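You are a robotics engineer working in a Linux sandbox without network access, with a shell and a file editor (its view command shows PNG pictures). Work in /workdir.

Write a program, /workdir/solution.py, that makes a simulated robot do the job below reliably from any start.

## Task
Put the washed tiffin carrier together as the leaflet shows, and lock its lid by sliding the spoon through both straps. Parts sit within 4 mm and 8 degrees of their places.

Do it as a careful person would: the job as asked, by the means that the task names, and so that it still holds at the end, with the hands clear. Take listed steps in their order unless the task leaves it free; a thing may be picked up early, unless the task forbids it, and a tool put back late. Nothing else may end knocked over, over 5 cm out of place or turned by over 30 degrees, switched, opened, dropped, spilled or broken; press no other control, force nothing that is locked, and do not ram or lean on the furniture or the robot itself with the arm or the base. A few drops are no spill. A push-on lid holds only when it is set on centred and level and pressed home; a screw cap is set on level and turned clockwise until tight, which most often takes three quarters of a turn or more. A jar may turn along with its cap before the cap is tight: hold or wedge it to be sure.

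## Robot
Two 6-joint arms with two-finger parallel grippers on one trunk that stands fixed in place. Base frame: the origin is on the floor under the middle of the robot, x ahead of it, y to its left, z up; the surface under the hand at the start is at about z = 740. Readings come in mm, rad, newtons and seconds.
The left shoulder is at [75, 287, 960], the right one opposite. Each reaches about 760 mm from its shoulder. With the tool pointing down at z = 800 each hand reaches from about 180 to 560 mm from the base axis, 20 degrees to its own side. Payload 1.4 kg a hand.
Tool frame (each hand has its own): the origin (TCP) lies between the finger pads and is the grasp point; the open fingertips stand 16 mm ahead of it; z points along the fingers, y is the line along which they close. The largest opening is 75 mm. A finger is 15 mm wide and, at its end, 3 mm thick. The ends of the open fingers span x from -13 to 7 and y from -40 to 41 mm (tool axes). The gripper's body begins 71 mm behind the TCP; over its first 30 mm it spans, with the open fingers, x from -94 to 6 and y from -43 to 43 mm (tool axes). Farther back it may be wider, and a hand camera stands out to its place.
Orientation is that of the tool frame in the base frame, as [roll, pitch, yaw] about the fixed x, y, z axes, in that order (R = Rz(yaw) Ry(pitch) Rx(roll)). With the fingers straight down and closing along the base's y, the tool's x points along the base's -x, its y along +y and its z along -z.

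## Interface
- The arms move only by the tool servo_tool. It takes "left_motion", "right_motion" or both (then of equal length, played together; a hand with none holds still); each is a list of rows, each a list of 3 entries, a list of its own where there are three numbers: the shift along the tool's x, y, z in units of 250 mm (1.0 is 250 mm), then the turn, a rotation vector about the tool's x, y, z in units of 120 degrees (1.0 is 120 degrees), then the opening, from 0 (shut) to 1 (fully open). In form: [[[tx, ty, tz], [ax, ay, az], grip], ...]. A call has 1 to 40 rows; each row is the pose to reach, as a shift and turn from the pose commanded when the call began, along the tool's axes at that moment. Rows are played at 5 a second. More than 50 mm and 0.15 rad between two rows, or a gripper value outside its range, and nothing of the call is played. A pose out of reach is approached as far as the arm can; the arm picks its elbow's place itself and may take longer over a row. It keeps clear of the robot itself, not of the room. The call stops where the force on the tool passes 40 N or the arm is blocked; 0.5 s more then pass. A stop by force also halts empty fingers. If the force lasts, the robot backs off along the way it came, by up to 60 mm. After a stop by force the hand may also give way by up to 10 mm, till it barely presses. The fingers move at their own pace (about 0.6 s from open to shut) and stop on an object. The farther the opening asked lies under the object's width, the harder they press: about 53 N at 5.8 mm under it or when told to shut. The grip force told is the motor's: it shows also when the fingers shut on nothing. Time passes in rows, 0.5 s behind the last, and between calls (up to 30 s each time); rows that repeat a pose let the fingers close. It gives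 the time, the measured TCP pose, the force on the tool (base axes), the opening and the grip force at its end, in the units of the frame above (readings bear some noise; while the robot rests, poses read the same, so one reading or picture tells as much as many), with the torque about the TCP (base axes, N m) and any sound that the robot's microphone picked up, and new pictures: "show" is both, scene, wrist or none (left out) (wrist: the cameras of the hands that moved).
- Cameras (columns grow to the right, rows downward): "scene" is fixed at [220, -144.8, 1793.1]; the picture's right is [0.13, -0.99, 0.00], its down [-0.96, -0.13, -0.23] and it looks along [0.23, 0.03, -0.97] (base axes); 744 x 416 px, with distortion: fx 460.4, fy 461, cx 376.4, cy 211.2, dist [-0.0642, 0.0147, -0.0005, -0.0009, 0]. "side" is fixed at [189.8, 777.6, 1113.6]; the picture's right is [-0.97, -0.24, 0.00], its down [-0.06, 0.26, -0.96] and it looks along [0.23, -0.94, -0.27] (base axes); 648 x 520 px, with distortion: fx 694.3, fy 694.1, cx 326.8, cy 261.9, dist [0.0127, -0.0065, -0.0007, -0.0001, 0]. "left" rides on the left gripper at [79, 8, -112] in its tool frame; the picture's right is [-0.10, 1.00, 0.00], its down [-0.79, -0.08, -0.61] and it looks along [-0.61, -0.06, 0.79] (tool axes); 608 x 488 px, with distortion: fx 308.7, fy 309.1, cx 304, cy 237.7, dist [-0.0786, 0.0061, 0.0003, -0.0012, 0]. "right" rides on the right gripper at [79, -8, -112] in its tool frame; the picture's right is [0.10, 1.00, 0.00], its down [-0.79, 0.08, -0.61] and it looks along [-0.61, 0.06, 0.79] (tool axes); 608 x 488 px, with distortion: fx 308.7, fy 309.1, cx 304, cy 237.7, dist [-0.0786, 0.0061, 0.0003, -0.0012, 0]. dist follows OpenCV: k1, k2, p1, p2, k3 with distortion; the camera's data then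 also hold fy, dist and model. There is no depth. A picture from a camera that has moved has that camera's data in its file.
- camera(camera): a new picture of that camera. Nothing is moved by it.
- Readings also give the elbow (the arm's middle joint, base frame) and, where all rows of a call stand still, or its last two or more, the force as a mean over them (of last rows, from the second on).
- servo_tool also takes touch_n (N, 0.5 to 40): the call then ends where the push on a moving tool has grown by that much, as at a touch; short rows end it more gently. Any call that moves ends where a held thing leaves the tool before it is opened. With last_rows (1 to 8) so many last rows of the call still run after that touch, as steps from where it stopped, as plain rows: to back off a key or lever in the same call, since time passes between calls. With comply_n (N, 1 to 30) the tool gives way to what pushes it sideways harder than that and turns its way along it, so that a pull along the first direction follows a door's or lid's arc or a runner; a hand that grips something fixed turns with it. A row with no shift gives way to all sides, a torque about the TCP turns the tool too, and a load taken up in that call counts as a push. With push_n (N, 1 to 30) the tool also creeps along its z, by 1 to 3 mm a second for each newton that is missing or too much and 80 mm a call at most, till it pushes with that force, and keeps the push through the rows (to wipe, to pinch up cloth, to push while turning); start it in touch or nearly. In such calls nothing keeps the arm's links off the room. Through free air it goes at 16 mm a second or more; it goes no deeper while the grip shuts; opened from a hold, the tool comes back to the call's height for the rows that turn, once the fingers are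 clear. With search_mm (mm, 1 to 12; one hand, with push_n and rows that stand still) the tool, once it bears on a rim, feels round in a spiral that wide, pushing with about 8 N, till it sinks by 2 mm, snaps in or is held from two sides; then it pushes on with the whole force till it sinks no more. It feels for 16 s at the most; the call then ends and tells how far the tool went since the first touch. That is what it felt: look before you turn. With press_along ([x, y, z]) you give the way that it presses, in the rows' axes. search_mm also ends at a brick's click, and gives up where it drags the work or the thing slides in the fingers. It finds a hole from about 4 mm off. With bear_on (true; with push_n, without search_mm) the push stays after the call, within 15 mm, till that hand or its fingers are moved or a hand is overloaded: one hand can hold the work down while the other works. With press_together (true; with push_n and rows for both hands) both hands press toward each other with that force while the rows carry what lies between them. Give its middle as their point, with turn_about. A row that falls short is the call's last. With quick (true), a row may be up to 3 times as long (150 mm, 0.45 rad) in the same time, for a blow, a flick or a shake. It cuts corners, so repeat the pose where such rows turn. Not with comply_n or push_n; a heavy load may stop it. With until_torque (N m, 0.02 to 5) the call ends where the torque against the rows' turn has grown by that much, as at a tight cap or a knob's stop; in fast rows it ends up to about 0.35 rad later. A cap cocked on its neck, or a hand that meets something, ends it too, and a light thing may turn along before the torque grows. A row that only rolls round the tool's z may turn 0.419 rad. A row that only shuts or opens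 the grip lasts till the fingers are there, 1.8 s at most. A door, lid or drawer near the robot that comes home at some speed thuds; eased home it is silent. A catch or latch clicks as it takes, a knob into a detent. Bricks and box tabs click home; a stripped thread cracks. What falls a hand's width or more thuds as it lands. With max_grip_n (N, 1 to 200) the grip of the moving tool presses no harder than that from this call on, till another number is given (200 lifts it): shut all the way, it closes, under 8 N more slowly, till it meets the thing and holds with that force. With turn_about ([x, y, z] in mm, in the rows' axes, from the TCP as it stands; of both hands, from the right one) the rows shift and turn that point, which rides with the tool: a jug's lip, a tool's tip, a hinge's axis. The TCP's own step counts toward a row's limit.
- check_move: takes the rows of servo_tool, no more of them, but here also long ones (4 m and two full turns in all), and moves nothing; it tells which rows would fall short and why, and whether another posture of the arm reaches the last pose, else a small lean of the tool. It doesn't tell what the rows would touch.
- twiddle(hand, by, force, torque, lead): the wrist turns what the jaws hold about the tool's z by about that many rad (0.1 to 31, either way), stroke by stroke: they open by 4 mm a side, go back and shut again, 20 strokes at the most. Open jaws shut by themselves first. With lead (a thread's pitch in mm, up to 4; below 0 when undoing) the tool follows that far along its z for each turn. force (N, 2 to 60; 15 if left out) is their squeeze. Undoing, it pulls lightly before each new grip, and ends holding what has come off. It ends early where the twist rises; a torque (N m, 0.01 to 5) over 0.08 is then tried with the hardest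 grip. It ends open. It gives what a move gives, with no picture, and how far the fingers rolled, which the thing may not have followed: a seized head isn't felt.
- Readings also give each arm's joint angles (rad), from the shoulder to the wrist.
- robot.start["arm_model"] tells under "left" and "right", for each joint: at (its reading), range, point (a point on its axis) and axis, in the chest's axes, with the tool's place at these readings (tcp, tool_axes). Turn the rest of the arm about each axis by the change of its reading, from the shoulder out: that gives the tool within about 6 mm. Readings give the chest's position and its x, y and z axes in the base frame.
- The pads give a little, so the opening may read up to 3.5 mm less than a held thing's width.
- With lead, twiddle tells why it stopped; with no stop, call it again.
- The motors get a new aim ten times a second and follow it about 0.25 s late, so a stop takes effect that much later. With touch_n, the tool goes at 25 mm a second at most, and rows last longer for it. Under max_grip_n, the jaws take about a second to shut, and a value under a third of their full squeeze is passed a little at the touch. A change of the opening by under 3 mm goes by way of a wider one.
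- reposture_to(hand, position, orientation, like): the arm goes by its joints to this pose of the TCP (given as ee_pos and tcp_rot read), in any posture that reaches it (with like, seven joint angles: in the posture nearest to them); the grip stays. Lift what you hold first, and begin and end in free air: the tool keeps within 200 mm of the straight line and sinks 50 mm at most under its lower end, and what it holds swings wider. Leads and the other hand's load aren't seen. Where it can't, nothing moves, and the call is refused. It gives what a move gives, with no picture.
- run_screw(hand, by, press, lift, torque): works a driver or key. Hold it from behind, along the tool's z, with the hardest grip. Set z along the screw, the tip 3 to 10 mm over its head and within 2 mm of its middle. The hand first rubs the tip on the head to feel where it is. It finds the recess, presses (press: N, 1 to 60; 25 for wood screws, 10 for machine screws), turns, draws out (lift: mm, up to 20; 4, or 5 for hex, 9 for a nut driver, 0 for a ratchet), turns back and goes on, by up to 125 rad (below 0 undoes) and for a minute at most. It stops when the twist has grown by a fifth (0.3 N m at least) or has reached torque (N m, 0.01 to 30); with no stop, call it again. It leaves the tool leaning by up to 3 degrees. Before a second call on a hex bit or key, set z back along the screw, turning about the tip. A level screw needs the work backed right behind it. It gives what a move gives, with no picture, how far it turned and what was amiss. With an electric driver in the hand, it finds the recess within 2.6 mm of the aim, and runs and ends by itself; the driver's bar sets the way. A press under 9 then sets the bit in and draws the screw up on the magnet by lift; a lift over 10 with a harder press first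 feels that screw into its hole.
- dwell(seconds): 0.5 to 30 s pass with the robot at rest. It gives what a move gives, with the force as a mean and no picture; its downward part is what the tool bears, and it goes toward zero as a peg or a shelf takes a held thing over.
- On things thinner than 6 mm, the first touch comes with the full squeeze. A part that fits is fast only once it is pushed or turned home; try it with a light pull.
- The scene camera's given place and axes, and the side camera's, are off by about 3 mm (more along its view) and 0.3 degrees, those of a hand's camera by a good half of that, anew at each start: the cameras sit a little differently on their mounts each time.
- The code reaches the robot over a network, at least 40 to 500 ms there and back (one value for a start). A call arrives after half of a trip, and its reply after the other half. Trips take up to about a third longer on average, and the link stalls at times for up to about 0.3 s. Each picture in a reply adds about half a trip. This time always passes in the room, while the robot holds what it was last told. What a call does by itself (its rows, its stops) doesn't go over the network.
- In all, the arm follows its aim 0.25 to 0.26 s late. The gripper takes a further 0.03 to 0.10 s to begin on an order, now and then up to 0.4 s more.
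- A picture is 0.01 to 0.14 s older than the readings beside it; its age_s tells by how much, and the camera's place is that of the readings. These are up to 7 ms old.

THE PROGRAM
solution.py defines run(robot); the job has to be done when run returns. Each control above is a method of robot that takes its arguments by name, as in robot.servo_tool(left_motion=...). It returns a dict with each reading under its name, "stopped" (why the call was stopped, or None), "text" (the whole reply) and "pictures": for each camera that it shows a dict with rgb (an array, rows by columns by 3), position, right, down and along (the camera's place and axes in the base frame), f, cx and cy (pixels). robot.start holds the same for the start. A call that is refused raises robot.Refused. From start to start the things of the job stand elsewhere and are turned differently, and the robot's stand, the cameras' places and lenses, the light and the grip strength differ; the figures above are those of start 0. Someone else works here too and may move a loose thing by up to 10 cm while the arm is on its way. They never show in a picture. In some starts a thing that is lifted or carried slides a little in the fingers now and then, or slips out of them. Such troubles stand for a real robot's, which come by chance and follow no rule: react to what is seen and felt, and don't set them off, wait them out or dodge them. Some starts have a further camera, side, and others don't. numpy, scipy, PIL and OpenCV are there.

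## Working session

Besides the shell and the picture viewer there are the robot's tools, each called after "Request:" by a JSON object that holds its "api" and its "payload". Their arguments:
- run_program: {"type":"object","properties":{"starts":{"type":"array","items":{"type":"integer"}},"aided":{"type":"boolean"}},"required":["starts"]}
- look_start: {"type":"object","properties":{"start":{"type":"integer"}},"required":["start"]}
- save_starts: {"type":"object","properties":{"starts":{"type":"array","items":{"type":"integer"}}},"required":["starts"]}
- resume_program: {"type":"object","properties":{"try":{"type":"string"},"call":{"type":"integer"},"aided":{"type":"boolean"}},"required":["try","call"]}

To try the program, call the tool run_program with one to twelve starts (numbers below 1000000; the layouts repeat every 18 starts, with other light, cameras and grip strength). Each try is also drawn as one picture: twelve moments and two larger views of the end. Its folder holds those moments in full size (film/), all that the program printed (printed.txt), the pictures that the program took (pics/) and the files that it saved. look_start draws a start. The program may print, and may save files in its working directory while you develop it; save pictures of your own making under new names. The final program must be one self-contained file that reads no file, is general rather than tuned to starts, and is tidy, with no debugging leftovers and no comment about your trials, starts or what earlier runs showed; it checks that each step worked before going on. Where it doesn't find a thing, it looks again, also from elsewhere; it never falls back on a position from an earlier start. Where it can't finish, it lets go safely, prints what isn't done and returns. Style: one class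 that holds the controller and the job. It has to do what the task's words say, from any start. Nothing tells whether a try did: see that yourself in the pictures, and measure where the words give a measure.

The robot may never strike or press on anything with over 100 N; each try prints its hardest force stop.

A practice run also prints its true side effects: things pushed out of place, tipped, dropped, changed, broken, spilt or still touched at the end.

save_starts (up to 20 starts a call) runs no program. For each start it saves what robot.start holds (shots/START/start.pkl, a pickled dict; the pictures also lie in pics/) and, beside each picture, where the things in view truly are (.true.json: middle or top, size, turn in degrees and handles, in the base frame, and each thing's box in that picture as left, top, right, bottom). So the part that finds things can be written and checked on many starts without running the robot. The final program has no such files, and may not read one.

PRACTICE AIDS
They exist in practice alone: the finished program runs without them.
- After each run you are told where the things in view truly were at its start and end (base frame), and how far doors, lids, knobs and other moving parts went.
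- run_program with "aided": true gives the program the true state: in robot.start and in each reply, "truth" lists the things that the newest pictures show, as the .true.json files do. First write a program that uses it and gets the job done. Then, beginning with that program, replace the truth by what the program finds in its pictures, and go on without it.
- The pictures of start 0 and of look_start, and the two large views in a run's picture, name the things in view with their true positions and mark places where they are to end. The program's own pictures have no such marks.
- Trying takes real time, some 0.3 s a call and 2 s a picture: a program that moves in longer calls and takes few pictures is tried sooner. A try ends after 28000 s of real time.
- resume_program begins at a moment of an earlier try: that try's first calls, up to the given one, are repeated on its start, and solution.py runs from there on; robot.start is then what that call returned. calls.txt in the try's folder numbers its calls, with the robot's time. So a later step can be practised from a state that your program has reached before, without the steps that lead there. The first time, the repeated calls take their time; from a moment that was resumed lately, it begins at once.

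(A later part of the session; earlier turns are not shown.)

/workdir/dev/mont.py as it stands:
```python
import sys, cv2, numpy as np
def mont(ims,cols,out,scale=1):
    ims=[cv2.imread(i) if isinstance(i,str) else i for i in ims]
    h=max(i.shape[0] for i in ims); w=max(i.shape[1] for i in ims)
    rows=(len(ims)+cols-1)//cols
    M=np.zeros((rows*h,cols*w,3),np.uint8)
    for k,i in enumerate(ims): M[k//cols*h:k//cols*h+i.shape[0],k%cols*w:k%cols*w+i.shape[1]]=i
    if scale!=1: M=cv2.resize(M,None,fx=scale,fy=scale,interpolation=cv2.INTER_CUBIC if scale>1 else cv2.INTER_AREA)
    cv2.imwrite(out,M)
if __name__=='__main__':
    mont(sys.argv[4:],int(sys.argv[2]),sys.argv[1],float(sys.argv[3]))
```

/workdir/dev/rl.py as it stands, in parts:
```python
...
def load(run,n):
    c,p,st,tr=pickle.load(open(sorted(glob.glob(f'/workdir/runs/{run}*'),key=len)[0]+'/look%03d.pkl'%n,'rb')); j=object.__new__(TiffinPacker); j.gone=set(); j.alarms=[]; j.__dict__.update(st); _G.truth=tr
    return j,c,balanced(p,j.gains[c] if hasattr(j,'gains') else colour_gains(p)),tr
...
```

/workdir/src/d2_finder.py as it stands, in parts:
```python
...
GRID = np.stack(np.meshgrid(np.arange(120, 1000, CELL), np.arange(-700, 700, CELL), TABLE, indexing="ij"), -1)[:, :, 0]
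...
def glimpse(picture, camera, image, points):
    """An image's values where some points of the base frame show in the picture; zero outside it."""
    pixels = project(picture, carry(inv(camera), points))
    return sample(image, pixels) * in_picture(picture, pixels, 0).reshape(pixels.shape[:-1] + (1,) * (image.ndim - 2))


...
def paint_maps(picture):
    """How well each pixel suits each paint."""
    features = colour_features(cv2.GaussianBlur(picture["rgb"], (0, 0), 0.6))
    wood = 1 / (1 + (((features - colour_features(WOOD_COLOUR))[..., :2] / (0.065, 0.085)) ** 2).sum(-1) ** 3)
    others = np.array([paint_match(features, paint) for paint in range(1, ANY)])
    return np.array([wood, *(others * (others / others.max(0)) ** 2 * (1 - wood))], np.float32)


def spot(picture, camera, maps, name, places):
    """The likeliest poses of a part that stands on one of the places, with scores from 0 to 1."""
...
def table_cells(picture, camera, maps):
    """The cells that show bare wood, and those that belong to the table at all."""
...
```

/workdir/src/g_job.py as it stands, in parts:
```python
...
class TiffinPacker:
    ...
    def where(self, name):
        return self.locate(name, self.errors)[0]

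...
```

```bash
cd /workdir && sed -n 1,90p runs/039_start83/log.txt | cut -c1-220; wc -l src/*.py
```

```text
> survey c0 t0
 > find frame,green,rack,yellow,divider,red,cup,lid,spoon c0 t0
  > search scene  frame,green,rack,yellow,divider,red,cup,lid,spoon c4 t11
   fit#0 scene OK spo:59/86/86
   fit#0 scene OK rac:59/85/0
   fit#0 scene OK fra:128/76/72
   fit#0 scene OK div:47/84/0
   fit#0 scene OK lid:83/87/84
   fit#0 scene OK yel:139/77/85
   fit#0 scene OK red:137/74/84
   fit#0 scene OK cup:56/47/0
   fit#0 scene FAIL gre?126/43/26
   fit#0 scene FAIL gre?129/72/18
   fit#0 scene OK cup:65/82/0
   fit#0 scene FAIL gre?126/43/31
   fit#0 scene FAIL gre?130/73/19
   fit#0 scene FAIL gre?125/15/4
   fit#0 scene FAIL gre?126/21/23
  fit#1 left OK fra:104/82/81 rac:63/86/0 yel:140/77/86 div:19/81/0 red:72/68/88 cup:83/85/0 lid:24/75/65 spo:61/87/87
  > search left  green c7 t24
   fit#1 left OK fra:103/82/81 rac:63/86/0 yel:140/78/86 div:19/82/0 red:73/69/88 cup:83/85/0 lid:24/78/71 spo:61/88/88
   fit#1 left FAIL gre?109/39/22
   fit#1 left FAIL gre?97/68/30
   fit#1 left FAIL gre?133/24/25
   fit#1 left FAIL gre?130/11/8
   fit#1 left FAIL gre?109/39/22
   fit#1 left FAIL gre?97/68/30
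   fit#1 left FAIL gre?133/24/25
   fit#1 left FAIL gre?130/11/8
  fit#2 right OK fra:129/84/83 rac:63/88/0 yel:64/77/77 div:66/85/0 red:139/72/84 cup:88/82/0 lid:89/85/87 spo:45/80/81
  > search right  green c11 t39
   fit#2 right OK fra:129/84/83 rac:63/88/0 yel:64/77/77 div:66/85/0 red:139/73/85 cup:88/82/0 lid:89/85/87 spo:45/81/82
   fit#2 right FAIL gre?113/25/19
   fit#2 right FAIL gre?143/14/30
   fit#2 right FAIL gre?137/15/19
   fit#2 right FAIL gre?95/31/23
   fit#2 right FAIL gre?113/25/19
   fit#2 right FAIL gre?143/14/30
   fit#2 right FAIL gre?137/15/19
   fit#2 right FAIL gre?95/31/23
  fit#3 left OK fra:126/83/82 rac:64/86/0 yel:120/80/85 div:17/85/0 red:78/68/87 cup:80/86/0
  > search left  green c15 t52
   fit#3 left OK fra:126/83/82 rac:64/86/0 yel:120/80/85 div:17/85/0 red:78/69/87 cup:80/85/0
   fit#3 left FAIL gre?117/30/27
   fit#3 left FAIL gre?60/27/29
   fit#3 left FAIL gre?88/34/33
   fit#3 left FAIL gre?83/31/37
   fit#3 left FAIL gre?117/30/27
   fit#3 left FAIL gre?60/27/29
   fit#3 left FAIL gre?88/34/33
   fit#3 left FAIL gre?83/31/37
  fit#4 right OK fra:152/82/79 rac:40/88/0 yel:30/77/81 div:65/84/0 cup:36/81/0 lid:88/87/88
  > search right  green c19 t66
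   fit#4 right OK fra:152/82/80 rac:40/88/0 yel:30/77/81 div:65/84/0 cup:36/81/0 lid:88/87/88
   fit#4 right FAIL gre?102/41/48
   fit#4 right FAIL gre?115/24/15
   fit#4 right FAIL gre?118/27/15
   fit#4 right FAIL gre?109/33/37
   fit#4 right FAIL gre?102/41/48
   fit#4 right FAIL gre?115/24/15
   fit#4 right FAIL gre?118/27/15
   fit#4 right FAIL gre?109/33/37
  fit#5 left OK yel:140/78/86 red:39/80/86
  > search left  green c23 t78
   fit#5 left OK yel:140/78/86 red:39/80/86
   fit#5 left FAIL gre?132/32/46
   fit#5 left FAIL gre?131/35/38
   fit#5 left FAIL gre?134/35/38
   fit#5 left FAIL gre?130/30/21
   fit#5 left FAIL gre?132/32/46
   fit#5 left FAIL gre?131/35/38
   fit#5 left FAIL gre?134/35/38
   fit#5 left FAIL gre?130/30/21
  fit#6 right OK div:11/79/0 cup:86/82/0 lid:89/88/88
  > search right  green c27 t91
   fit#6 right OK div:11/79/0 cup:86/82/0 lid:89/88/88
   fit#6 right FAIL gre?137/27/28
   fit#6 right FAIL gre?129/28/25
   fit#6 right FAIL gre?128/23/24
   fit#6 right FAIL gre?125/23/12
   fit#6 right FAIL gre?137/27/28
   fit#6 right FAIL gre?129/28/25
   fit#6 right FAIL gre?128/23/24
   fit#6 right FAIL gre?125/23/12
  !! cannot find: green
END t 98.3 cpu 23 pics 7 []
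   79 src/a_geom.py
   53 src/b_mesh.py
   44 src/c1_shapes.py
   18 src/c2_hand.py
   18 src/c3_paint.py
  166 src/d1_vision.py
  103 src/d2_finder.py
   81 src/e_arm.py
   76 src/e_bent.py
  144 src/f_plan.py
  919 src/g_job.py
 1701 total
```

```bash
cd /workdir && cat src/d2_finder.py
```

```text
# ---------------------------------------------------------------- finding the parts by their colours

WOOD_COLOUR = np.array([140, 115, 89], np.float32)
CELL = 4.0
GRID = np.stack(np.meshgrid(np.arange(120, 1000, CELL), np.arange(-700, 700, CELL), TABLE, indexing="ij"), -1)[:, :, 0]


def rings(radii, z, angles=range(0, 360, 30)):
    return np.array([(r * np.cos(a * DEG), r * np.sin(a * DEG), z) for r in radii for a in angles])


def landmarks(name):
    """Lots of points that show a known paint from anywhere above: those that tell a part's place, and its yaw."""
    beside = [a for a in range(0, 360, 30) if a % 180]
    if name == "frame":
        return ([(STEEL, rings([45], 4, range(0, 360, 15))), (WOOD, rings([57], 2, beside)),
                 (STEEL, rings([3, 16], 22))],
                [(STEEL, rings([54, 58], 4, [-5, 0, 5])), (WOOD, rings([57], 4, [-30, -18, 18, 30])),
                 (STRAP, np.array([(62, 0, z) for z in range(10, 150, 20)]))])
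    if name == "rack":
        return ([(STEEL, rings([27, 45], 7)), (WOOD, rings([58], 4, range(0, 360, 15))),
                 (BLACK, np.concatenate([rings([2], z, [0, 120, 240]) for z in (18, 28)]))], [])
    if name == "divider":
        return ([(BLUE, rings([3], 22))],
                [(BLUE, rings(range(12, 48, 5), 15, [0, 120, 240])), (WOOD, rings([30, 45], 10, [60, 180, 300]))])
    if name == "cup":
        return [(ORANGE, rings([8, 16, 22], 27)), (WOOD, rings([35], 15))], []
    if name == "lid":
        return ([(CREAM, rings([40, 50], 10)), (WOOD, rings([64], 5, beside)), (BLACK, rings([3], 41))],
                [(BLACK, rings([7, 14, 21], 41, [80, 100, 260, 280])),
                 (STEEL, rings([58, 69], 10, [-9, 0, 9, 171, 180, 189]))])
    if name == "spoon":
        return ([(PINK, rings([1], 4))],
                [(PINK, rings(range(-75, 80, 10), 4, [0])), (PINK, rings([12], 3) + (101, 0, 0))])
    return ([(CREAM, rings([8, 28, 46], 46)), (WOOD, rings([72], 25, beside)),
             (GREEN + TINS.index(name), rings([55], 43, range(0, 360, 15)))],
            [(STEEL, rings([64, 69], 40, [-10, -8, 8, 10, 170, 172, 188, 190]))])


def glimpse(picture, camera, image, points):
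    """An image's values where some points of the base frame show in the picture; zero outside it."""
    pixels = project(picture, carry(inv(camera), points))
    return sample(image, pixels) * in_picture(picture, pixels, 0).reshape(pixels.shape[:-1] + (1,) * (image.ndim - 2))


def colour_gains(picture):
    """The gains that take a camera's colour cast away, as told by the wood, the warmest large thing in view."""
    within_reach = GRID[50:120, 100:280].reshape(-1, 3)
    colours = glimpse(picture, camera_pose(picture), cv2.blur(picture["rgb"], (3, 3)), within_reach)
    gains = np.log(WOOD_COLOUR / np.r_[colours[colours.min(1) > 25], [WOOD_COLOUR]])
    casts = gains - gains.mean(1, keepdims=True)
    cast = np.percentile(casts[:, 2] - casts[:, 0], 78) * np.array([-0.5, 0, 0.5])
    for _ in range(5):
        near = np.argsort(norm(casts - cast, axis=1))[:len(casts) // 3 + 1]
        cast = np.median(casts[near], 0)
    return np.exp(np.clip(cast, -0.15, 0.15) + 0.6 * np.median(gains[near].mean(1))).astype(np.float32)


def balanced(picture, gains):
    return {**picture, "rgb": np.minimum(picture["rgb"] * gains, 255 * gains.min())}


def paint_maps(picture):
    """How well each pixel suits each paint."""
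    features = colour_features(cv2.GaussianBlur(picture["rgb"], (0, 0), 0.6))
    wood = 1 / (1 + (((features - colour_features(WOOD_COLOUR))[..., :2] / (0.065, 0.085)) ** 2).sum(-1) ** 3)
    others = np.array([paint_match(features, paint) for paint in range(1, ANY)])
    return np.array([wood, *(others * (others / others.max(0)) ** 2 * (1 - wood))], np.float32)


def spot(picture, camera, maps, name, places):
    """The likeliest poses of a part that stands on one of the places, with scores from 0 to 1."""
    def score(lots, yaws):
        shares = [glimpse(picture, camera, maps[paint], places[:, None, None] + points @ about(2, -yaws)).mean(2)
                  for paint, points in lots]
        return np.exp(np.log(np.array(shares) + 0.03).mean(0))

    round_lots, other_lots = landmarks(name)
    places = places[np.argsort(-score(round_lots, np.zeros(1))[:, 0])[:500]]
    yaws = np.arange(0, 360 if other_lots else 1, 3 if name == "spoon" else 6) * DEG
    scores, found = score(round_lots + other_lots, yaws), []
    while len(found) < 4 and scores.max() > 0.4:
        place, yaw = np.unravel_index(scores.argmax(), scores.shape)
        found.append((scores.max(), pose(places[place]) @ turn(z=yaws[yaw])))
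        scores[norm(places - places[place], axis=1) < 30] = 0
    return found


def tin_at(picture, camera, where):
    """Which tin stands at a pose, by the hue of its rim."""
    rim = colour_features(glimpse(picture, camera, picture["rgb"], carry(where, rings([53.9], 45.7, range(0, 360, 6)))))
    return TINS[np.argmax(unit(PAINT_MEAN[[GREEN, YELLOW, RED], :2]) @ rim.mean(0)[:2])]


def table_cells(picture, camera, maps):
    """The cells that show bare wood, and those that belong to the table at all."""
    wood = ndimage.binary_opening(ndimage.uniform_filter(glimpse(picture, camera, maps[WOOD], GRID), 3) > 0.5)
    labels, _ = ndimage.label(ndimage.binary_dilation(wood, iterations=4))
    wood &= labels == np.bincount(labels[wood], minlength=1).argmax()
    near = ndimage.distance_transform_edt(~wood, CELL) < 130
    return wood, ndimage.distance_transform_edt(near, CELL) > 115
```

```bash
cd /workdir && cat dev/rl.py; cat src/d1_vision.py src/c3_paint.py; sed -n 1,260p src/g_job.py
```

```text
# replay looks: python3 dev/rl.py RUN n[,n..] [crop x0,y0,x1,y1] [zoom] [raw]
import sys,os,glob,pickle
os.environ['OPENBLAS_NUM_THREADS']='1'; sys.path.insert(0,'/workdir/dev')
from mont import mont
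os.makedirs('/tmp/off',exist_ok=True); os.chdir('/tmp/off')
exec(''.join(open(f).read() for f in sorted(glob.glob('/workdir/src/*.py')))+open('/workdir/dev/debug.py').read())
np.set_printoptions(suppress=True,linewidth=200,precision=2)
def load(run,n):
    c,p,st,tr=pickle.load(open(sorted(glob.glob(f'/workdir/runs/{run}*'),key=len)[0]+'/look%03d.pkl'%n,'rb')); j=object.__new__(TiffinPacker); j.gone=set(); j.alarms=[]; j.__dict__.update(st); _G.truth=tr
    return j,c,balanced(p,j.gains[c] if hasattr(j,'gains') else colour_gains(p)),tr
def overlay(j,c,p,z=1,crop=None,raw=False):
    im=cv2.resize(p["rgb"][:,:,::-1].clip(0,255).astype(np.uint8),None,fx=z,fy=z,interpolation=cv2.INTER_CUBIC)
    if not raw and j.known():
        e=j.expect(c,p,j.errors)[0]
        for a,b in e.pixels:
            a,b=a*.7+b*.3,a*.3+b*.7
            cv2.line(im,tuple(np.round(((a+.5)*z-.5)*16).astype(int)),tuple(np.round(((b+.5)*z-.5)*16).astype(int)),(255,255,0),1,cv2.LINE_AA,4)
    if crop: im=im[int(crop[1]*z):int(crop[3]*z),int(crop[0]*z):int(crop[2]*z)]
    return im
if __name__=='__main__' and len(sys.argv)>2 and sys.argv[0].endswith('rl.py'):
    A=sys.argv; crop=eval(A[3]) if len(A)>3 else None; z=float(A[4]) if len(A)>4 else 1; ims=[]
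    for n in A[2].split(','):
        j,c,p,tr=load(A[1],int(n))
        if 'raw' not in A: j.fit(c,p)
        ims.append(overlay(j,c,p,z,crop,'raw' in A))
    mont(ims,min(len(ims),max(1,1650//ims[0].shape[1])),'/workdir/v/a.png')
# ---------------------------------------------------------------- edges in pictures

STEP = 0.5  # px between the samples of a profile across an edge
# Support for a part: too little for it to be there, enough where it is expected, enough anywhere, beyond doubt.
GONE, SEEN, LIKELY, SURE = 0.33, 0.46, 0.6, 0.74


def camera_pose(picture):
    axes = np.array([picture["right"], picture["down"], picture["along"]], float).T
    return pose(picture["position"], Rotation.from_matrix(axes).as_matrix())


def project(picture, points):
    """Pixels of points given in the camera's axes; those out of its sight land far outside."""
    depth = np.maximum(points[..., 2], 1e-3)
    x, y = np.clip(points[..., 0] / depth, -3, 3), np.clip(points[..., 1] / depth, -3, 3)
    k1, k2, p1, p2, k3 = picture.get("dist", np.zeros(5))
    r2 = np.minimum(x * x + y * y, 2.5)
    radial = 1 + r2 * (k1 + r2 * (k2 + r2 * k3))
    u = x * radial + 2 * p1 * x * y + p2 * (r2 + 2 * x * x)
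    v = y * radial + p1 * (r2 + 2 * y * y) + 2 * p2 * x * y
    return np.stack([picture["f"] * u + picture["cx"], picture.get("fy", picture["f"]) * v + picture["cy"]], -1)


def in_picture(picture, pixels, margin=3):
    rows, columns = picture["rgb"].shape[:2]
    return ((pixels > margin) & (pixels < (columns - 1 - margin, rows - 1 - margin))).all(-1)


def sample(image, pixels):
    flat = pixels.reshape(-1, 2).astype(np.float32)
    sheet = np.pad(flat, ((0, 256 - len(flat) % 256), (0, 0))).reshape(-1, 256, 2)
    values = cv2.remap(image, sheet, None, cv2.INTER_LINEAR, borderMode=cv2.BORDER_REPLICATE)
    return values.reshape(sheet.size // 2, -1)[:len(flat)].reshape(pixels.shape[:-1] + image.shape[2:])


def cast(bodies, rays):
    """Depth, paint, normal and body that each ray (z = 1) meets first; bodies are (mesh, pose in the camera)."""
    depth, paint = np.full(len(rays), 1e5), np.full(len(rays), ANY)
    normal, owner = np.zeros((len(rays), 3)), np.full(len(rays), -1)
    for k, (shape, where) in enumerate(bodies):
        faces, normals = carry(where, shape.faces), shape.normals @ where[:3, :3].T
        offsets = (faces[:, 0] * normals).sum(1)
        front = (offsets < 0) & (faces[..., 2].max(1) > 5)
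        if not front.any():
            continue
        faces, normals, offsets = faces[front], normals[front], offsets[front]
        flat = (faces[..., :2] / np.maximum(faces[..., 2:], 1)).reshape(-1, 2)
        near = np.flatnonzero(((rays[:, :2] > flat.min(0)) & (rays[:, :2] < flat.max(0))).all(1))
        walls = np.cross(faces, np.roll(faces, 1, 1)).astype(np.float32)
        some = rays[near].astype(np.float32)
        inside = np.logical_and.reduce([some @ walls[:, i].T >= -1e-3 for i in range(4)])
        ray, face = np.nonzero(inside)
        ray = near[ray]
        hit = offsets[face] / np.minimum((rays[ray] * normals[face]).sum(1), -1e-9)
        np.minimum.at(depth, ray, hit)
        ray, face = ray[hit <= depth[ray]], face[hit <= depth[ray]]
        paint[ray], normal[ray], owner[ray] = shape.paints[front][face], normals[face], k
    return depth, paint, normal, owner


def visible_edges(picture, bodies, screens=()):
    """The pieces of the bodies' edges that the picture should show, with the paint on either side."""
    ends, owner, radius = [], [], []
    for k, (shape, where) in enumerate(bodies):
        front = ((inv(where)[:3, 3] - shape.faces[:, 0]) * shape.normals).sum(1) > 0
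        one, two = front[shape.first], front[shape.second]
        plain = (one & (shape.paints[shape.first] != ANY)) | (two & (shape.paints[shape.second] != ANY))
        chosen = np.flatnonzero(((one != two) | shape.sharp) & plain)
        ends.append(carry(where, shape.edges[chosen]))
        owner.append(np.full(len(chosen), k))
        radius.append(norm(shape.edges[chosen].mean(1)[:, :2], axis=1))
    ends, owner, radius = np.concatenate(ends), np.concatenate(owner), np.concatenate(radius)
    pixels = project(picture, ends)
    keep = (in_picture(picture, pixels) & (ends[..., 2] > 25)).all(1)
    keep &= norm(pixels[:, 1] - pixels[:, 0], axis=1) > 1.2
    ends, owner, radius, pixels = ends[keep], owner[keep], radius[keep], pixels[keep]
    flat = ends / ends[..., 2:]
    across = np.cross((0, 0, 1), unit(flat[:, 1] - flat[:, 0])) / picture["f"]
    points = np.einsum("pe,nec->npc", [[0.8, 0.2], [0.2, 0.8]], ends)
    probes = np.einsum("s,nc->nsc", [-2.4, -1.2, -0.05, 0.05, 1.2, 2.4], across)
    rays = (points / points[..., 2:])[:, :, None] + probes[:, None]
    depth, paint, normal, met = (a.reshape(rays.shape[:3] + a.shape[1:])
                                 for a in cast([*bodies, *screens], rays.reshape(-1, 3)))
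    behind = depth - points[..., 2:]
    free = (behind[..., 2:4].max(2) > -0.5) & (met < len(bodies)).all(2) & (met == owner[:, None, None]).any(2)
    flush = (normal[:, :, [0, 2, 3]] * normal[:, :, [2, 3, 5]]).sum(3) > 0.8
    alike = (paint[..., 2] == paint[..., 3]) | np.isin(paint[..., 2:4], (STEEL, STRAP)).all(2)
    faint = alike & (abs(behind[..., 2:4]).max(2) < 4) & (flush[..., 1] | ~flush[..., 0] | ~flush[..., 2])
    keep = (free & ~faint).all(1)
    middle, pixels = ends[keep].mean(1), pixels[keep]
    along = pixels[:, 1] - pixels[:, 0]
    across = unit(along)[:, ::-1] * (-1, 1)
    moved = project(picture, middle[:, None] + 0.01 * np.eye(3)) - project(picture, middle)[:, None]
    return SimpleNamespace(middle=middle, pixels=pixels, along=along, across=across, owner=owner[keep],
                           pull=np.einsum("nkc,nc->nk", moved, across) / 0.01, paints=paint[keep, 0][:, [1, 4]],
                           radius=radius[keep])


def colour_features(rgb):
    logs = np.log(rgb + 12.0)
    return np.stack([logs[..., 0] - logs[..., 1], logs[..., 2] - logs[..., 1], np.minimum(logs.max(-1), 5.4)], -1)


def edge_candidates(picture, edges, reach):
    """For each piece, the offsets and merits of the edges that are seen across it."""
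    offsets = np.arange(-reach - 2, reach + 2.1, STEP)
    points = edges.pixels[:, :1] + np.linspace(0.1, 0.9, 7)[:, None] * edges.along[:, None]
    pixels = points[:, :, None] + offsets[:, None] * edges.across[:, None, None]
    profile = sample(picture["rgb"], pixels).mean(1)
    slope = norm(ndimage.gaussian_filter1d(profile, 1.0, axis=1, order=1), axis=2) / STEP
    before, after = np.roll(slope, 1, 1), np.roll(slope, -1, 1)
    peak = (slope > before) & (slope >= after) & (abs(offsets) <= reach) & in_picture(picture, pixels[:, 3], 1)
    place = offsets + STEP * 0.5 * (after - before) / np.maximum(2 * slope - before - after, 1e-6)
    contrast = slope / (profile.mean(2) + 40)
    merit = peak * contrast ** 2 / (contrast ** 2 + 0.09 ** 2)
    merit *= np.minimum(1, 2.5 * slope / (ndimage.maximum_filter1d(slope, 11, axis=1) + 1e-6)) ** 2
    features = colour_features(profile)
    for side, roll in ((0, 3), (1, -3)):
        merit *= 0.15 + 0.85 * np.roll(paint_match(features, edges.paints[:, side, None]), roll, 1)
    best = np.argsort(-merit, axis=1)[:, :3 + reach // 6]
    merit = np.take_along_axis(merit, best, 1)
    return np.where(merit > 0, np.take_along_axis(place, best, 1), 0), merit


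def paint_match(features, paints):
    """How well colours suit paints, from 0 to 1."""
    off = features - PAINT_MEAN[paints]
    return 1 / (1 + (np.einsum("...i,...ij->...j", off, PAINT_WEIGHT[paints]) ** 2).sum(-1) ** 2 / 64)


def match_edges(design, offsets, merits, weights, origin, tries, widths):
    """The most likely z, a standard normal, where design @ (z - origin) should equal one offset of each row."""
    strength, axes = np.linalg.eigh(design.T @ design)
    axes = axes.T[::-1][:max(1, (strength > 0.04).sum())]
    small = (design @ axes.T).astype(np.float32)
    aims = (offsets + (design @ origin)[:, None]).astype(np.float32)
    merits, weights = merits.astype(np.float32), weights.astype(np.float32)
    guess = np.random.default_rng(len(design)).standard_normal((tries, len(axes))).astype(np.float32)
    guess[:, 8:] *= 0.5
    guess[0] = axes @ origin
    for width in widths:
        for _ in range(5):
            miss = aims - (guess @ small.T)[..., None]
            share = merits * np.exp(np.maximum(-0.5 * (miss / width) ** 2, -30))
            total = share.sum(2) + 0.12
            trust = weights * (1 - 0.12 / total)
            stiffness = (small.T * trust.mean(0)) @ small / width ** 2 + np.eye(len(axes))
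            force = (weights * (share * miss).sum(2) / total) @ small / width ** 2 - guess
            score = np.log(total) @ weights - 0.5 * (guess ** 2).sum(1)
            guess = guess + (force @ inv(stiffness)).astype(np.float32)
        order = np.argsort(-score)
        guess, trust = guess[order], trust[order]
        seen = guess[:80] @ small.T
        twin = np.triu(abs(seen[:, None] - seen).max(2) < 0.4 * width, 1).any(0)
        guess = guess[:80][~twin][:max(4, len(guess) // 3)]
    return guess[0] @ axes, trust[0] / weights


def support(trust, radius, stands_free):
    """The share of a part's edges that were met; its ears, straps, knob or bowl have to be met as well."""
    bands = [(radius > 57, 0.11), (radius > 85, 0.2), ((radius < 30) & stands_free, 0.2)]
    shares = [trust[band].mean() + grace for band, grace in bands if band.sum() >= 6]
    return min([trust.mean(), *shares]) if len(trust) >= 10 else 0


# Each paint's colour as (log red/green, log blue/green, log brightness): its mean, and the rows that whiten it.
PAINTS = np.array([
    [(0, 0, 0), (0, 0, 0), (0, 0, 0), (0, 0, 0)],  # wood
    [(-0.19, -0.23, 4.66), (8.2, 0, 0), (-3.6, 9.6, 0), (-0.2, -1.7, 2.8)],  # green
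    [(0.17, -0.48, 5.08), (17.5, 0, 0), (4.9, 4.7, 0), (0.9, -2, 3.3)],  # yellow
    [(0.43, -0.13, 5), (6.4, 0, 0), (4.3, 10.1, 0), (1, -1.5, 2.9)],  # red
    [(0.04, -0.09, 5.17), (17.1, 0, 0), (3.6, 13.6, 0), (-0.5, -0.4, 3.6)],  # cream
    [(0.02, -0.04, 5.1), (18.5, 0, 0), (4.7, 15.1, 0), (0.2, -0.7, 3.2)],  # steel
    [(0.1, -0.13, 4.72), (15.1, 0, 0), (7.3, 11, 0), (0.1, -0.6, 3.6)],  # strap
    [(0.04, -0.05, 4.23), (15.5, 0, 0), (6.7, 12.4, 0), (0.1, 0.1, 2.6)],  # black
    [(-0.2, 0.26, 4.79), (11.5, 0, 0), (11, 6.7, 0), (0.9, -0.7, 2.7)],  # blue
    [(0.53, -0.79, 4.96), (14.2, 0, 0), (4.7, 2.9, 0), (0.6, -0.6, 3.7)],  # orange
    [(0.59, 0.19, 5.38), (10.5, 0, 0), (-5.4, 11.6, 0), (1.1, -0.4, 5.4)],  # pink
    [(0, 0, 0), (0, 0, 0), (0, 0, 0), (0, 0, 0)],  # any
])
PAINT_MEAN, PAINT_WEIGHT = PAINTS[:, 0].astype(np.float32), PAINTS[:, 1:].astype(np.float32)


# ---------------------------------------------------------------- the robot and its job

PARKED = np.array([1.3, -0.3, 1.9, 1.3, 0.0, 0.0])
GEAR_PLAY = 0.0025  # rad
STIFFNESS = np.array([80, 80, 80, 10, 10, 10]) * 1000.0  # N mm per rad
STATION = np.array([425.0, -20.0])  # both arms reach well over a frame that stands here
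FULL_OPENING = 75.0

# Standard deviations of a pose (mm, rad): of a part just found, just pushed, just grasped, and sliding in the fingers.
FOUND = (6, 6, 0.3, 0.003, 0.003, 0.1)
BY_REST = (8, 8, 6, 0.05, 0.05, 0.1)
RELEASED = (1.5, 1.5, 1, 0.015, 0.015, 0.03)
UNSETTLED = (6, 6, 6, 0.12, 0.12, 0.15)
PUSHED = (3, 3, 0.05, 0.001, 0.001, 0.04)
SHAKEN = (0.8, 0.8, 0, 0, 0, 0.008)
GRASPED = (2, 2.5, 2, 0.06, 0.06, 0.08)
SLID = (1.5, 0.4, 1.5, 0.015, 0.04, 0.015)

# How nearly a pose has to be met (mm, rad): by the fingers, by a part on its way and as it lands,
# by ears on the straps, by the spoon's tip before a slot and on its way in, and by its shaft in both slots.
FOR_FINGERS = np.array([1.5, 1.0, 1.5, 0.02, 0.03, 0.03])
FOR_PART = np.array([0.8, 0.8, 2.0, 0.025, 0.025, 0.03])
FOR_LANDING = np.array([0.7, 0.7, 1.1, 0.02, 0.02, 0.03])
FOR_EARS = np.array([0.5, 1.2, 2.0, 0.03, 0.02, 0.02])
FOR_TIP = np.array([2.5, 1.0, 0.5, 0.06, 0.01, 0.012])
FOR_THRUST = np.array([2.0, 1.5, 0.4, 0.1, 0.04, 0.03])
FOR_SHAFT = np.array([0.9, 3.0, 3.0, 0.1, 0.04, 0.04])


class TiffinPacker:
    """Keeps a belief of where arms, cameras and parts truly are, moves by it, and puts the carrier together.

    A step that does not work out raises RuntimeError; the part is then looked for and tried again.
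    """

    def __init__(self, robot):
        self.robot, self.reading = robot, robot.start
        self.joints = {hand: inverse(hand, self.read_tool(hand)) for hand in HANDS}
        self.commands = dict(self.joints)
        self.past_headings = {hand: self.joints[hand][0] for hand in HANDS}
        self.leads = {hand: np.array([DEAD_BAND, DEAD_BAND]) for hand in HANDS}
        self.openings = {hand: self.reading[hand + "_grip_width"] for hand in HANDS}
        self.jolted = set()

        pictures = robot.start["pictures"]
        self.gains = {camera: colour_gains(pictures[camera]) for camera in ("scene", *HANDS)}
        self.poses = {hand + " camera": inv(self.read_tool(hand)) @ camera_pose(pictures[hand]) for hand in HANDS}
        self.poses["scene camera"] = camera_pose(pictures["scene"])
        self.parents = {"left camera": "left", "right camera": "right", "scene camera": None}
        doubts = {"left": ARM_DOUBT, "right": ARM_DOUBT, "scene camera": [3, 3, 5, 0.006, 0.006, 0.006],
                  **{name: np.zeros(6) for name in ("left camera", "right camera", *SHAPES)}}
        ends = np.cumsum([len(doubt) for doubt in doubts.values()])
        self.slots = {name: slice(end - len(doubt), end) for (name, doubt), end in zip(doubts.items(), ends)}
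        self.errors = np.zeros(ends[-1])
        self.doubt = np.diag(np.concatenate(list(doubts.values())) ** 2)
        self.table = self.bare = self.clutter = self.rest = None
        self.clear_opening = FULL_OPENING
        self.done, self.tried, self.alarms, self.gone = [], [], [], set()

    # ------------------------------------------------------------ the belief

    def read_tool(self, hand):
        axes = Rotation.from_euler("xyz", self.reading[hand + "_tcp_rot"]).as_matrix()
        return pose(self.reading[hand + "_ee_pos"], axes)

    def note(self, reading):
        """Takes in where the joints have got to; the first, which bears no weight, coasts on within its play."""
        self.reading = reading
        for hand in HANDS:
            joints = self.joints[hand] = inverse(hand, self.read_tool(hand))
            turned = np.clip(joints[0] - self.past_headings[hand], -GEAR_PLAY, GEAR_PLAY)
            self.past_headings[hand] = joints[0] - turned
            joints[0] += 0.4 * turned

    def locate(self, name, errors):
        """The pose of a hand, camera or part in the base frame, and its twist for each of the errors."""
        if name is None:
            return np.eye(4), np.zeros((6, len(errors)))
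        slot = self.slots[name]
        parent, motion = self.locate(self.parents.get(name), errors)
        if name in HANDS:
            motion[:, slot] = error_twists(name, self.joints[name])
            return true_tool(name, self.joints[name], errors[slot]), motion
        where = parent @ self.poses[name] @ nudge(errors[slot])
        motion[:, slot] = twists(where)
        return where, motion

    def where(self, name):
        return self.locate(name, self.errors)[0]

    def in_frame(self, name):
        return inv(self.where("frame")) @ self.where(name)

    def known(self):
        return [name for name in SHAPES if name in self.poses]

    def with_contents(self, name):
        return [name, *(other for other in self.known() if self.parents[other] == name)]

    def top(self):
        """What the frame looks like from above: its topmost tin or the lid, once it holds any."""
        return next((name for name in reversed(self.done) if name in EAR_UNDERSIDE), "frame")

    def load(self, hand):
        return next((name for name in self.known() if self.parents[name] == hand), None)

    def transform(self, slot, rows):
        """Replaces some errors by the given linear blend of all errors."""
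        self.errors[slot] = rows @ self.errors
        self.doubt[slot] = rows @ self.doubt
        self.doubt[:, slot] = self.doubt @ rows.T

    def loosen(self, name, spread, pivot=None):
        """Allows for a part having moved, by a spread that is given in the axes of the pivot."""
        effect = inv(twists(self.where(name))) @ twists(self.where(pivot or name)) * spread
        self.doubt[self.slots[name], self.slots[name]] += effect @ effect.T

    def jostle(self):
        """Allows for the frame having been pushed, and its tins within their play."""
        self.loosen("frame", PUSHED)
        for name in self.done:
            self.loosen(name, SHAKEN)

    def assume(self, name, where, spread, parent=None):
        self.poses[name], self.parents[name] = where, parent
        self.transform(self.slots[name], np.zeros((6, len(self.errors))))
        self.loosen(name, spread)

    def attach(self, name, parent, spin=0.0):
        """From now on a part moves with a hand, with the frame or with nothing; spin renames its axes."""
        (where, motion), (base, base_motion) = self.locate(name, self.errors), self.locate(parent, self.errors)
        where = where @ turn(z=spin)
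        self.transform(self.slots[name], inv(twists(where)) @ (motion - base_motion))
        self.errors[self.slots[name]] = 0
        self.poses[name], self.parents[name] = inv(base) @ where, parent

    def snapshot(self):
        return dict(self.poses), dict(self.parents), self.errors.copy(), self.doubt.copy()

    def restore(self, snapshot):
        self.poses, self.parents, self.errors, self.doubt = (item.copy() for item in snapshot)

    # ------------------------------------------------------------ seeing

    def picture(self, camera):
        self.note(self.robot.dwell(seconds=0.5))
        return balanced(self.robot.camera(camera=camera)["pictures"][camera], self.gains[camera])

    def expect(self, camera, picture, errors):
        """The edges that a picture should show, and by how many pixels each of the errors moves them."""
        eye, eye_motion = self.locate(camera + " camera", errors)
        places, motions = zip(*(self.locate(name, errors) for name in self.known()))
        bodies, screens = [(SHAPES[name], inv(eye) @ place) for name, place in zip(self.known(), places)], []
        for hand in HANDS:
            screens += hand_screens(self.locate(hand, errors)[0], self.reading[hand + "_grip_width"])
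            if camera == "scene":
                screens += arm_screens(hand, self.joints[hand])
        edges = visible_edges(picture, bodies, [(shape, inv(eye) @ place) for shape, place in screens])
        pull = edges.pull @ eye[:3, :3].T
        wrench = np.c_[pull, np.cross(carry(eye, edges.middle), pull)]
        return edges, np.einsum("ni,nij->nj", wrench, (np.array(motions) - eye_motion)[edges.owner])

    def fit(self, camera, picture, wanted=()):
        """If a picture shows the wanted parts, corrects the belief by it and gives the support of each part seen."""
        names = self.known()
        values, vectors = np.linalg.eigh(self.doubt)
        root, z = vectors * np.sqrt(np.maximum(values, 0)), np.zeros(len(values))
        spread = None
        for share in (1.0, 0.6, 0.0, 0.0):
            edges, design = self.expect(camera, picture, self.errors + root @ z)
            if len(design) < 12:
                return {}
            design = design @ root
            own = edges.owner == np.arange(len(names))[:, None]
            spread = spread or max(np.percentile(norm(design[rows], axis=1), 85) for rows in own if rows.any())
            wide = np.clip(spread * share, 1.5, 18)
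            offsets, merits = edge_candidates(picture, edges, int(2.7 * wide))
            blur = np.hypot(0.9, 0.3 * norm(edges.pull, axis=1, keepdims=True))
            design, offsets = design / blur, offsets / blur
            weights = 0.5 * np.minimum(1, norm(edges.along, axis=1) / 8)
            weights *= np.minimum(1, 50 / (own @ weights + 1e-9))[edges.owner]
            some = slice(None, None, len(design) // 400 + 1 if share else 1)
            tries, finest = (int(25 * wide), 1.2) if share else (1, 0.8)
            z, trust = match_edges(design[some], offsets[some], merits[some], weights[some], z, tries,
                                   np.geomspace(0.8 + 0.4 * wide, finest, 3))
        stack = np.isin(names, ["frame", *self.done])
        own[stack] = own[stack].any(0) & (edges.radius > 53 * bool(self.done))
        supports = np.array([support(trust[rows], edges.radius[rows], name != "frame" and not self.parents[name])
                             for name, rows in zip(names, own)])
        if self.parents.get("spoon"):
            supports[names.index("spoon")] += 0.08  # from close by, many of its edges run pink on pink
        seen = supports > SEEN
        if not seen.any() or not all(seen[names.index(name)] for name in wanted):
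            return {}
        gone = {name for name, rows in zip(names, own) if rows.sum() >= 20 and trust[rows].mean() < GONE}
        self.gone = (self.gone | gone) - set(itertools.compress(names, seen))
        some = seen[edges.owner]
        z, trust = match_edges(design[some], offsets[some], merits[some], weights[some], z, 1, [0.8])
        stiffness = (design[some].T * trust * weights[some]) @ design[some] / 0.8 ** 2 + np.eye(len(z))
        self.errors, self.doubt = self.errors + root @ z, root @ inv(stiffness) @ root.T
        for name in names:
            self.attach(name, self.parents[name])
            self.loosen(name, (0.1, 0.1, 0.03, 3e-4, 3e-4, 1e-3))
        return {name: share for name, share in zip(names, supports) if share > SEEN}

    def look(self, camera, *wanted, picture=None):
        """Tells whether the wanted parts are seen about where they should be, or else pushed or slid down."""
        picture, before = picture or self.picture(camera), self.snapshot()
        held = [name for name in wanted if self.parents[name] in HANDS]
        best, outcome = 0, before
        for slack, slid in [(0, 0), (1, 0), (1.5, 0)] + [(1, 10), (1, 20), (1, 30), (1, 40)] * bool(held):
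            for name in wanted:
                if name in held:
                    self.poses[name] = shift(*-slid * self.where(self.parents[name])[2, :3]) @ self.poses[name]
                    self.loosen(name, 4 * slack * np.array(SLID), self.parents[name])
                else:
                    self.loosen(name, slack * np.array(FOUND if name == "frame" else UNSETTLED))
            seen = self.fit(camera, picture, wanted)
            share = min(seen.get(name, 0) for name in held or wanted)
            if share > best + 0.1:
                best, outcome = share, self.snapshot()
            if best > (LIKELY if held else 0):
                break
            self.restore(before)
        self.restore(outcome)
        return best > 0

    def sight(self, hand, name):
        """Finds a standing part again, and tells whether the hand's camera did so without any arm moving."""
        picture = self.picture(hand)
        if self.look(hand, name, picture=picture) or self.search(hand, picture, [name]):
            return True
        self.find([name])
        return False

    def check_table(self):
        """Makes sure that no standing part has left its place, as far as the cameras see past the arms."""
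        self.fit("scene", self.picture("scene"))
        for name in sorted(self.gone):
            if not self.parents[name] and self.alarms.count(name) < 2:
                self.alarms.append(name)
                raise RuntimeError(f"the {name} is not where it was")

    def search(self, camera, picture, names):
        """Looks all over a picture for parts that stand on the table; gives the names of those it finds."""
        seen = self.fit(camera, picture) if self.known() else {}
        taken = [name for name in seen if name not in names and not self.parents[name]]
        eye, maps = self.where(camera + " camera"), paint_maps(picture)

        def free(name, places):
            for other in taken:
                places = places[norm(places[:, :2] - self.where(other)[:2, 3], axis=1) > CORES[name] + CORES[other]]
            return places

        def guesses(name):
            shown = self.top() if name == "frame" else name
            rise = SEATS[shown] if shown != name else 0
            places = free(name, GRID[self.table]) + (0, 0, REST_HEIGHT if name == "spoon" else rise)
            return [(score, name, shift(z=-rise) @ where) for score, where in spot(picture, eye, maps, shown, places)]
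```

```bash
cd /workdir && ls runs/039_start83 runs/039_start83/pics; python3 dev/rl.py 039_start83 0,2 "" 1 raw 2>&1 | tail -3
```

```text
runs/039_start83:
calls.txt
film
film.png
log.txt
look000.pkl
look001.pkl
look002.pkl
look003.pkl
look004.pkl
look005.pkl
look006.pkl
pics
printed.txt
sends.pkl
solution.py

runs/039_start83/pics:
000_left.json
000_left.png
000_right.json
000_right.png
000_scene.json
000_scene.png
000_side.json
000_side.png
006_scene.json
006_scene.png
010_left.json
010_left.png
015_right.json
015_right.png
022_left.json
022_left.png
028_right.json
028_right.png
034_left.json
034_left.png
040_right.json
040_right.png
  File "<string>", line 0
    
SyntaxError: invalid syntax
```

```bash
cd /workdir && python3 dev/rl.py 039_start83 0,2 None 1.2 raw 2>&1 | tail -3; sed -n 260,345p src/g_job.py
```

```text
        for enough in (SURE, LIKELY):
            for _, name, where in sorted((guess for name in names if name not in taken for guess in guesses(name)),
                                         key=lambda guess: -guess[0]):
                if (name not in taken and len(free(name, where[None, :3, 3]))
                        and self.try_out(camera, picture, name, where, enough)):
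                    taken.append(name)
        return [name for name in names if name in taken]

    def try_out(self, camera, picture, name, where, enough):
        """Keeps a guess at a part's pose if the picture bears it out well enough."""
        before, spread = self.snapshot(), FOUND
        if name == "frame" and name in self.poses and where[:2, 0] @ self.where(name)[:2, 0] < 0:
            where = where @ turn(z=np.pi)
        if name == "spoon" and self.rest is not None:
            if part_gap(carry(inv(where), self.rest), name).min() > 0:
                where = on_table(name, *where[:2, 3], yaw_of(where))
            else:
                where, spread = shift(z=-4) @ where, BY_REST
        self.assume(name, where, spread)
        if (self.fit(camera, picture, [name]).get(name, 0) > enough
                and (name not in TINS or tin_at(picture, self.where(camera + " camera"), self.where(name)) == name)):
            return True
        self.restore(before)
        return False

    def view_of(self, hand, name):
        """Brings a hand's camera to where it looks steeply down on a part, as near as the arm reaches."""
        x, y, z = self.where(name)[:3, 3] - ROOT[hand]
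        reach, level = np.clip(np.hypot(x, y) - 75, 260, 430), max(z + 70, TABLE + STRAP_TOP + 40 - ROOT[hand][2])
        self.travel(hand, looking_down(hand, np.arctan2(y, x), reach, level))

    def view_from_above(self, hand, heading):
        self.travel(hand, looking_down(hand, heading, 330, 40))
        return self.picture(hand)

    def find(self, names):
        """Finds parts with the scene camera, and what that does not show with the hands' cameras."""
        self.park(*HANDS)
        picture = self.picture("scene")
        if self.table is None:
            eye = self.where("scene camera")
            self.table = table_cells(picture, eye, paint_maps(picture))[1]
        missing = set(names) - set(self.search("scene", picture, names))
        for heading, hand in itertools.product((0.6, 0.0, -0.4), HANDS):
            if missing:
                view = self.view_from_above(hand, heading if hand == "right" else -heading)
                self.fit(hand, view)
                missing -= set(self.search(hand, view, sorted(missing)))
                self.park(hand)
        if missing:
            raise RuntimeError("cannot find: " + ", ".join(sorted(missing)))
        return picture

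    def survey(self):
        """Finds the parts, the bare table and the things to keep off, and lets each arm learn its errors."""
        picture = self.find(list(SHAPES))
        eye = self.where("scene camera")
        self.bare = table_cells(picture, eye, paint_maps(picture))[0]
        self.rest = carry(self.where("spoon"), SPOON_REST)
        for points in [self.rest, *(self.points_of(name) for name in SHAPES)]:
            hidden = eye[:3, 3] + (points - eye[:3, 3]) * (TABLE - eye[2, 3]) / (points[:, 2:] - eye[2, 3])
            self.bare |= ndimage.binary_dilation(footprint(hidden), iterations=2) & self.table
        self.clutter = np.r_[clutter(self.bare), self.rest]
        self.bare &= ~footprint(self.rest)
        for hand, heading in zip(HANDS, (-0.6, 0.6)):
            self.fit(hand, self.view_from_above(hand, heading))

    # ------------------------------------------------------------ moving

    def send(self, hand, commands):
        """Plays commanded postures as rows."""
        way, before = [self.commands[hand]], self.joints[hand]
        for command in commands:
            move = inv(forward(hand, way[-1])) @ forward(hand, command)
            count = int(max(norm(move[:3, 3]) / 46, norm(rotvec(move)) / 0.14)) + 1
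            way += list(np.linspace(way[-1], command, count + 1)[1:])
        grip, trouble = min(1.0, self.openings[hand] / FULL_OPENING), None
        while len(way) > 1 and not trouble:
            rows = [as_row(move, grip) for move in inv(forward(hand, way[0])) @ forward(hand, way[1:41])]
            self.note(self.robot.servo_tool(**{hand + "_motion": rows}))
            way = way[len(rows):]
            self.commands[hand], trouble = way[0], self.reading["stopped"]
            if "out of reach" in self.reading["text"]:
                self.jolted.add(hand)
                if (abs(way[0] - self.joints[hand]) > DEAD_BAND + 0.035).any():
```

View /workdir/v/a.png

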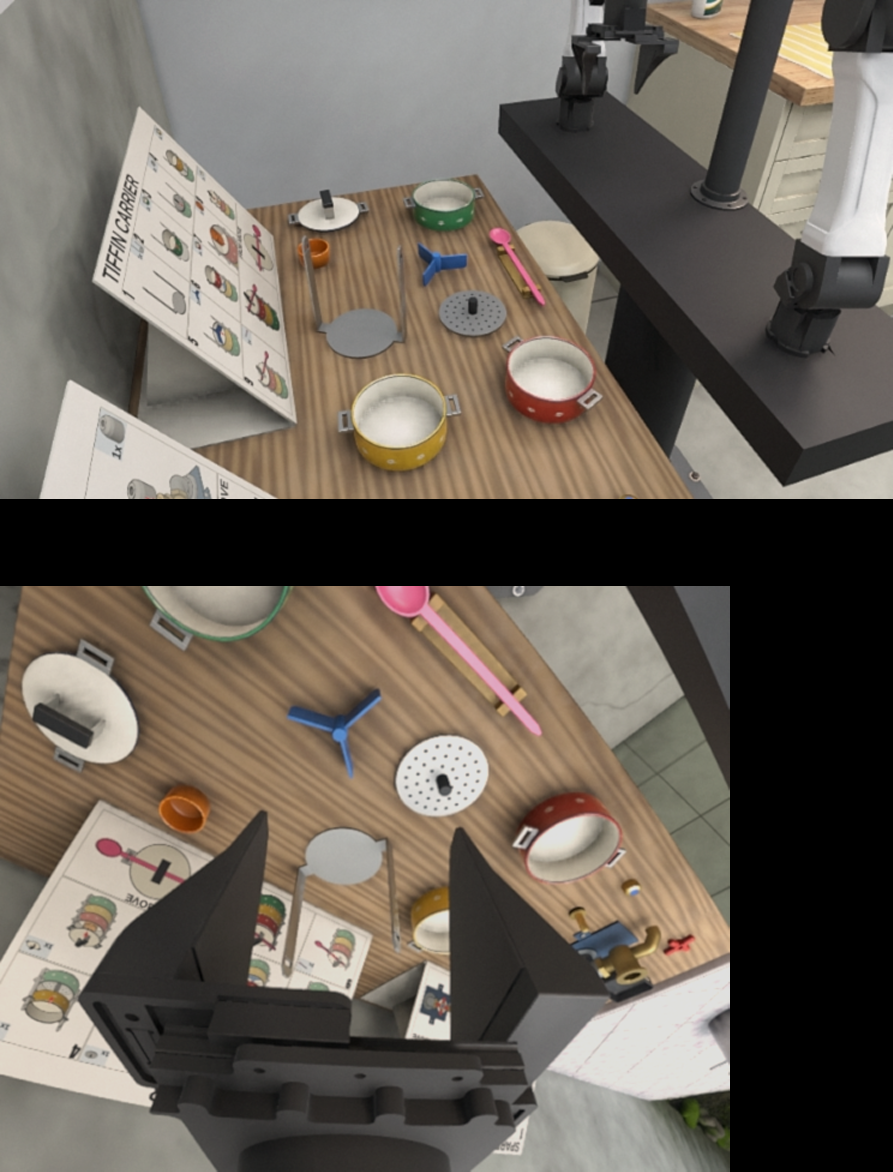

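```bash
cd /workdir && cat > /tmp/t1.py <<'E'
exec(open('/workdir/dev/rl.py').read().split("if __name__")[0])
j,c,p,tr=load('039_start83',0)
eye=j.where('scene camera'); maps=paint_maps(p)
wood,table=table_cells(p,eye,maps)
print(eye)
i,k=int((335-120)/4),int((-244+700)/4)
print(table[i,k])
rgb=glimpse(p,eye,p['rgb'],GRID)
im=rgb[:,:,::-1].clip(0,255).astype(np.uint8).copy()
a=im.copy(); a[wood]=(0,255,0); b=im.copy(); b[~table]//=3
for x in (im,a,b): cv2.circle(x,(k,i),3,(0,0,255),-1)
mont([cv2.resize(x[::-1,::-1],None,fx=1.5,fy=1.5) for x in (im,a,b)]+[cv2.cvtColor((maps[0]*255).astype(np.uint8),cv2.COLOR_GRAY2BGR)],2,'/workdir/v/a.png')
print([(round(float(s),2),w[:3,3]) for s,w in spot(p,eye,maps,'green',GRID.reshape(-1,3))])
E
python3 /tmp/t1.py
```

```text
[[  -0.96    0.17   -0.23  598.  ]
 [   0.29    0.57   -0.77  688.7 ]
 [   0.     -0.81   -0.59 1368.6 ]
 [   0.      0.      0.      1.  ]]
True
[(0.73, array([ 316., -272.,  740.])), (0.7, array([ 516., -280.,  740.])), (0.7, array([ 332., -244.,  740.])), (0.7, array([ 548., -280.,  740.]))]
```

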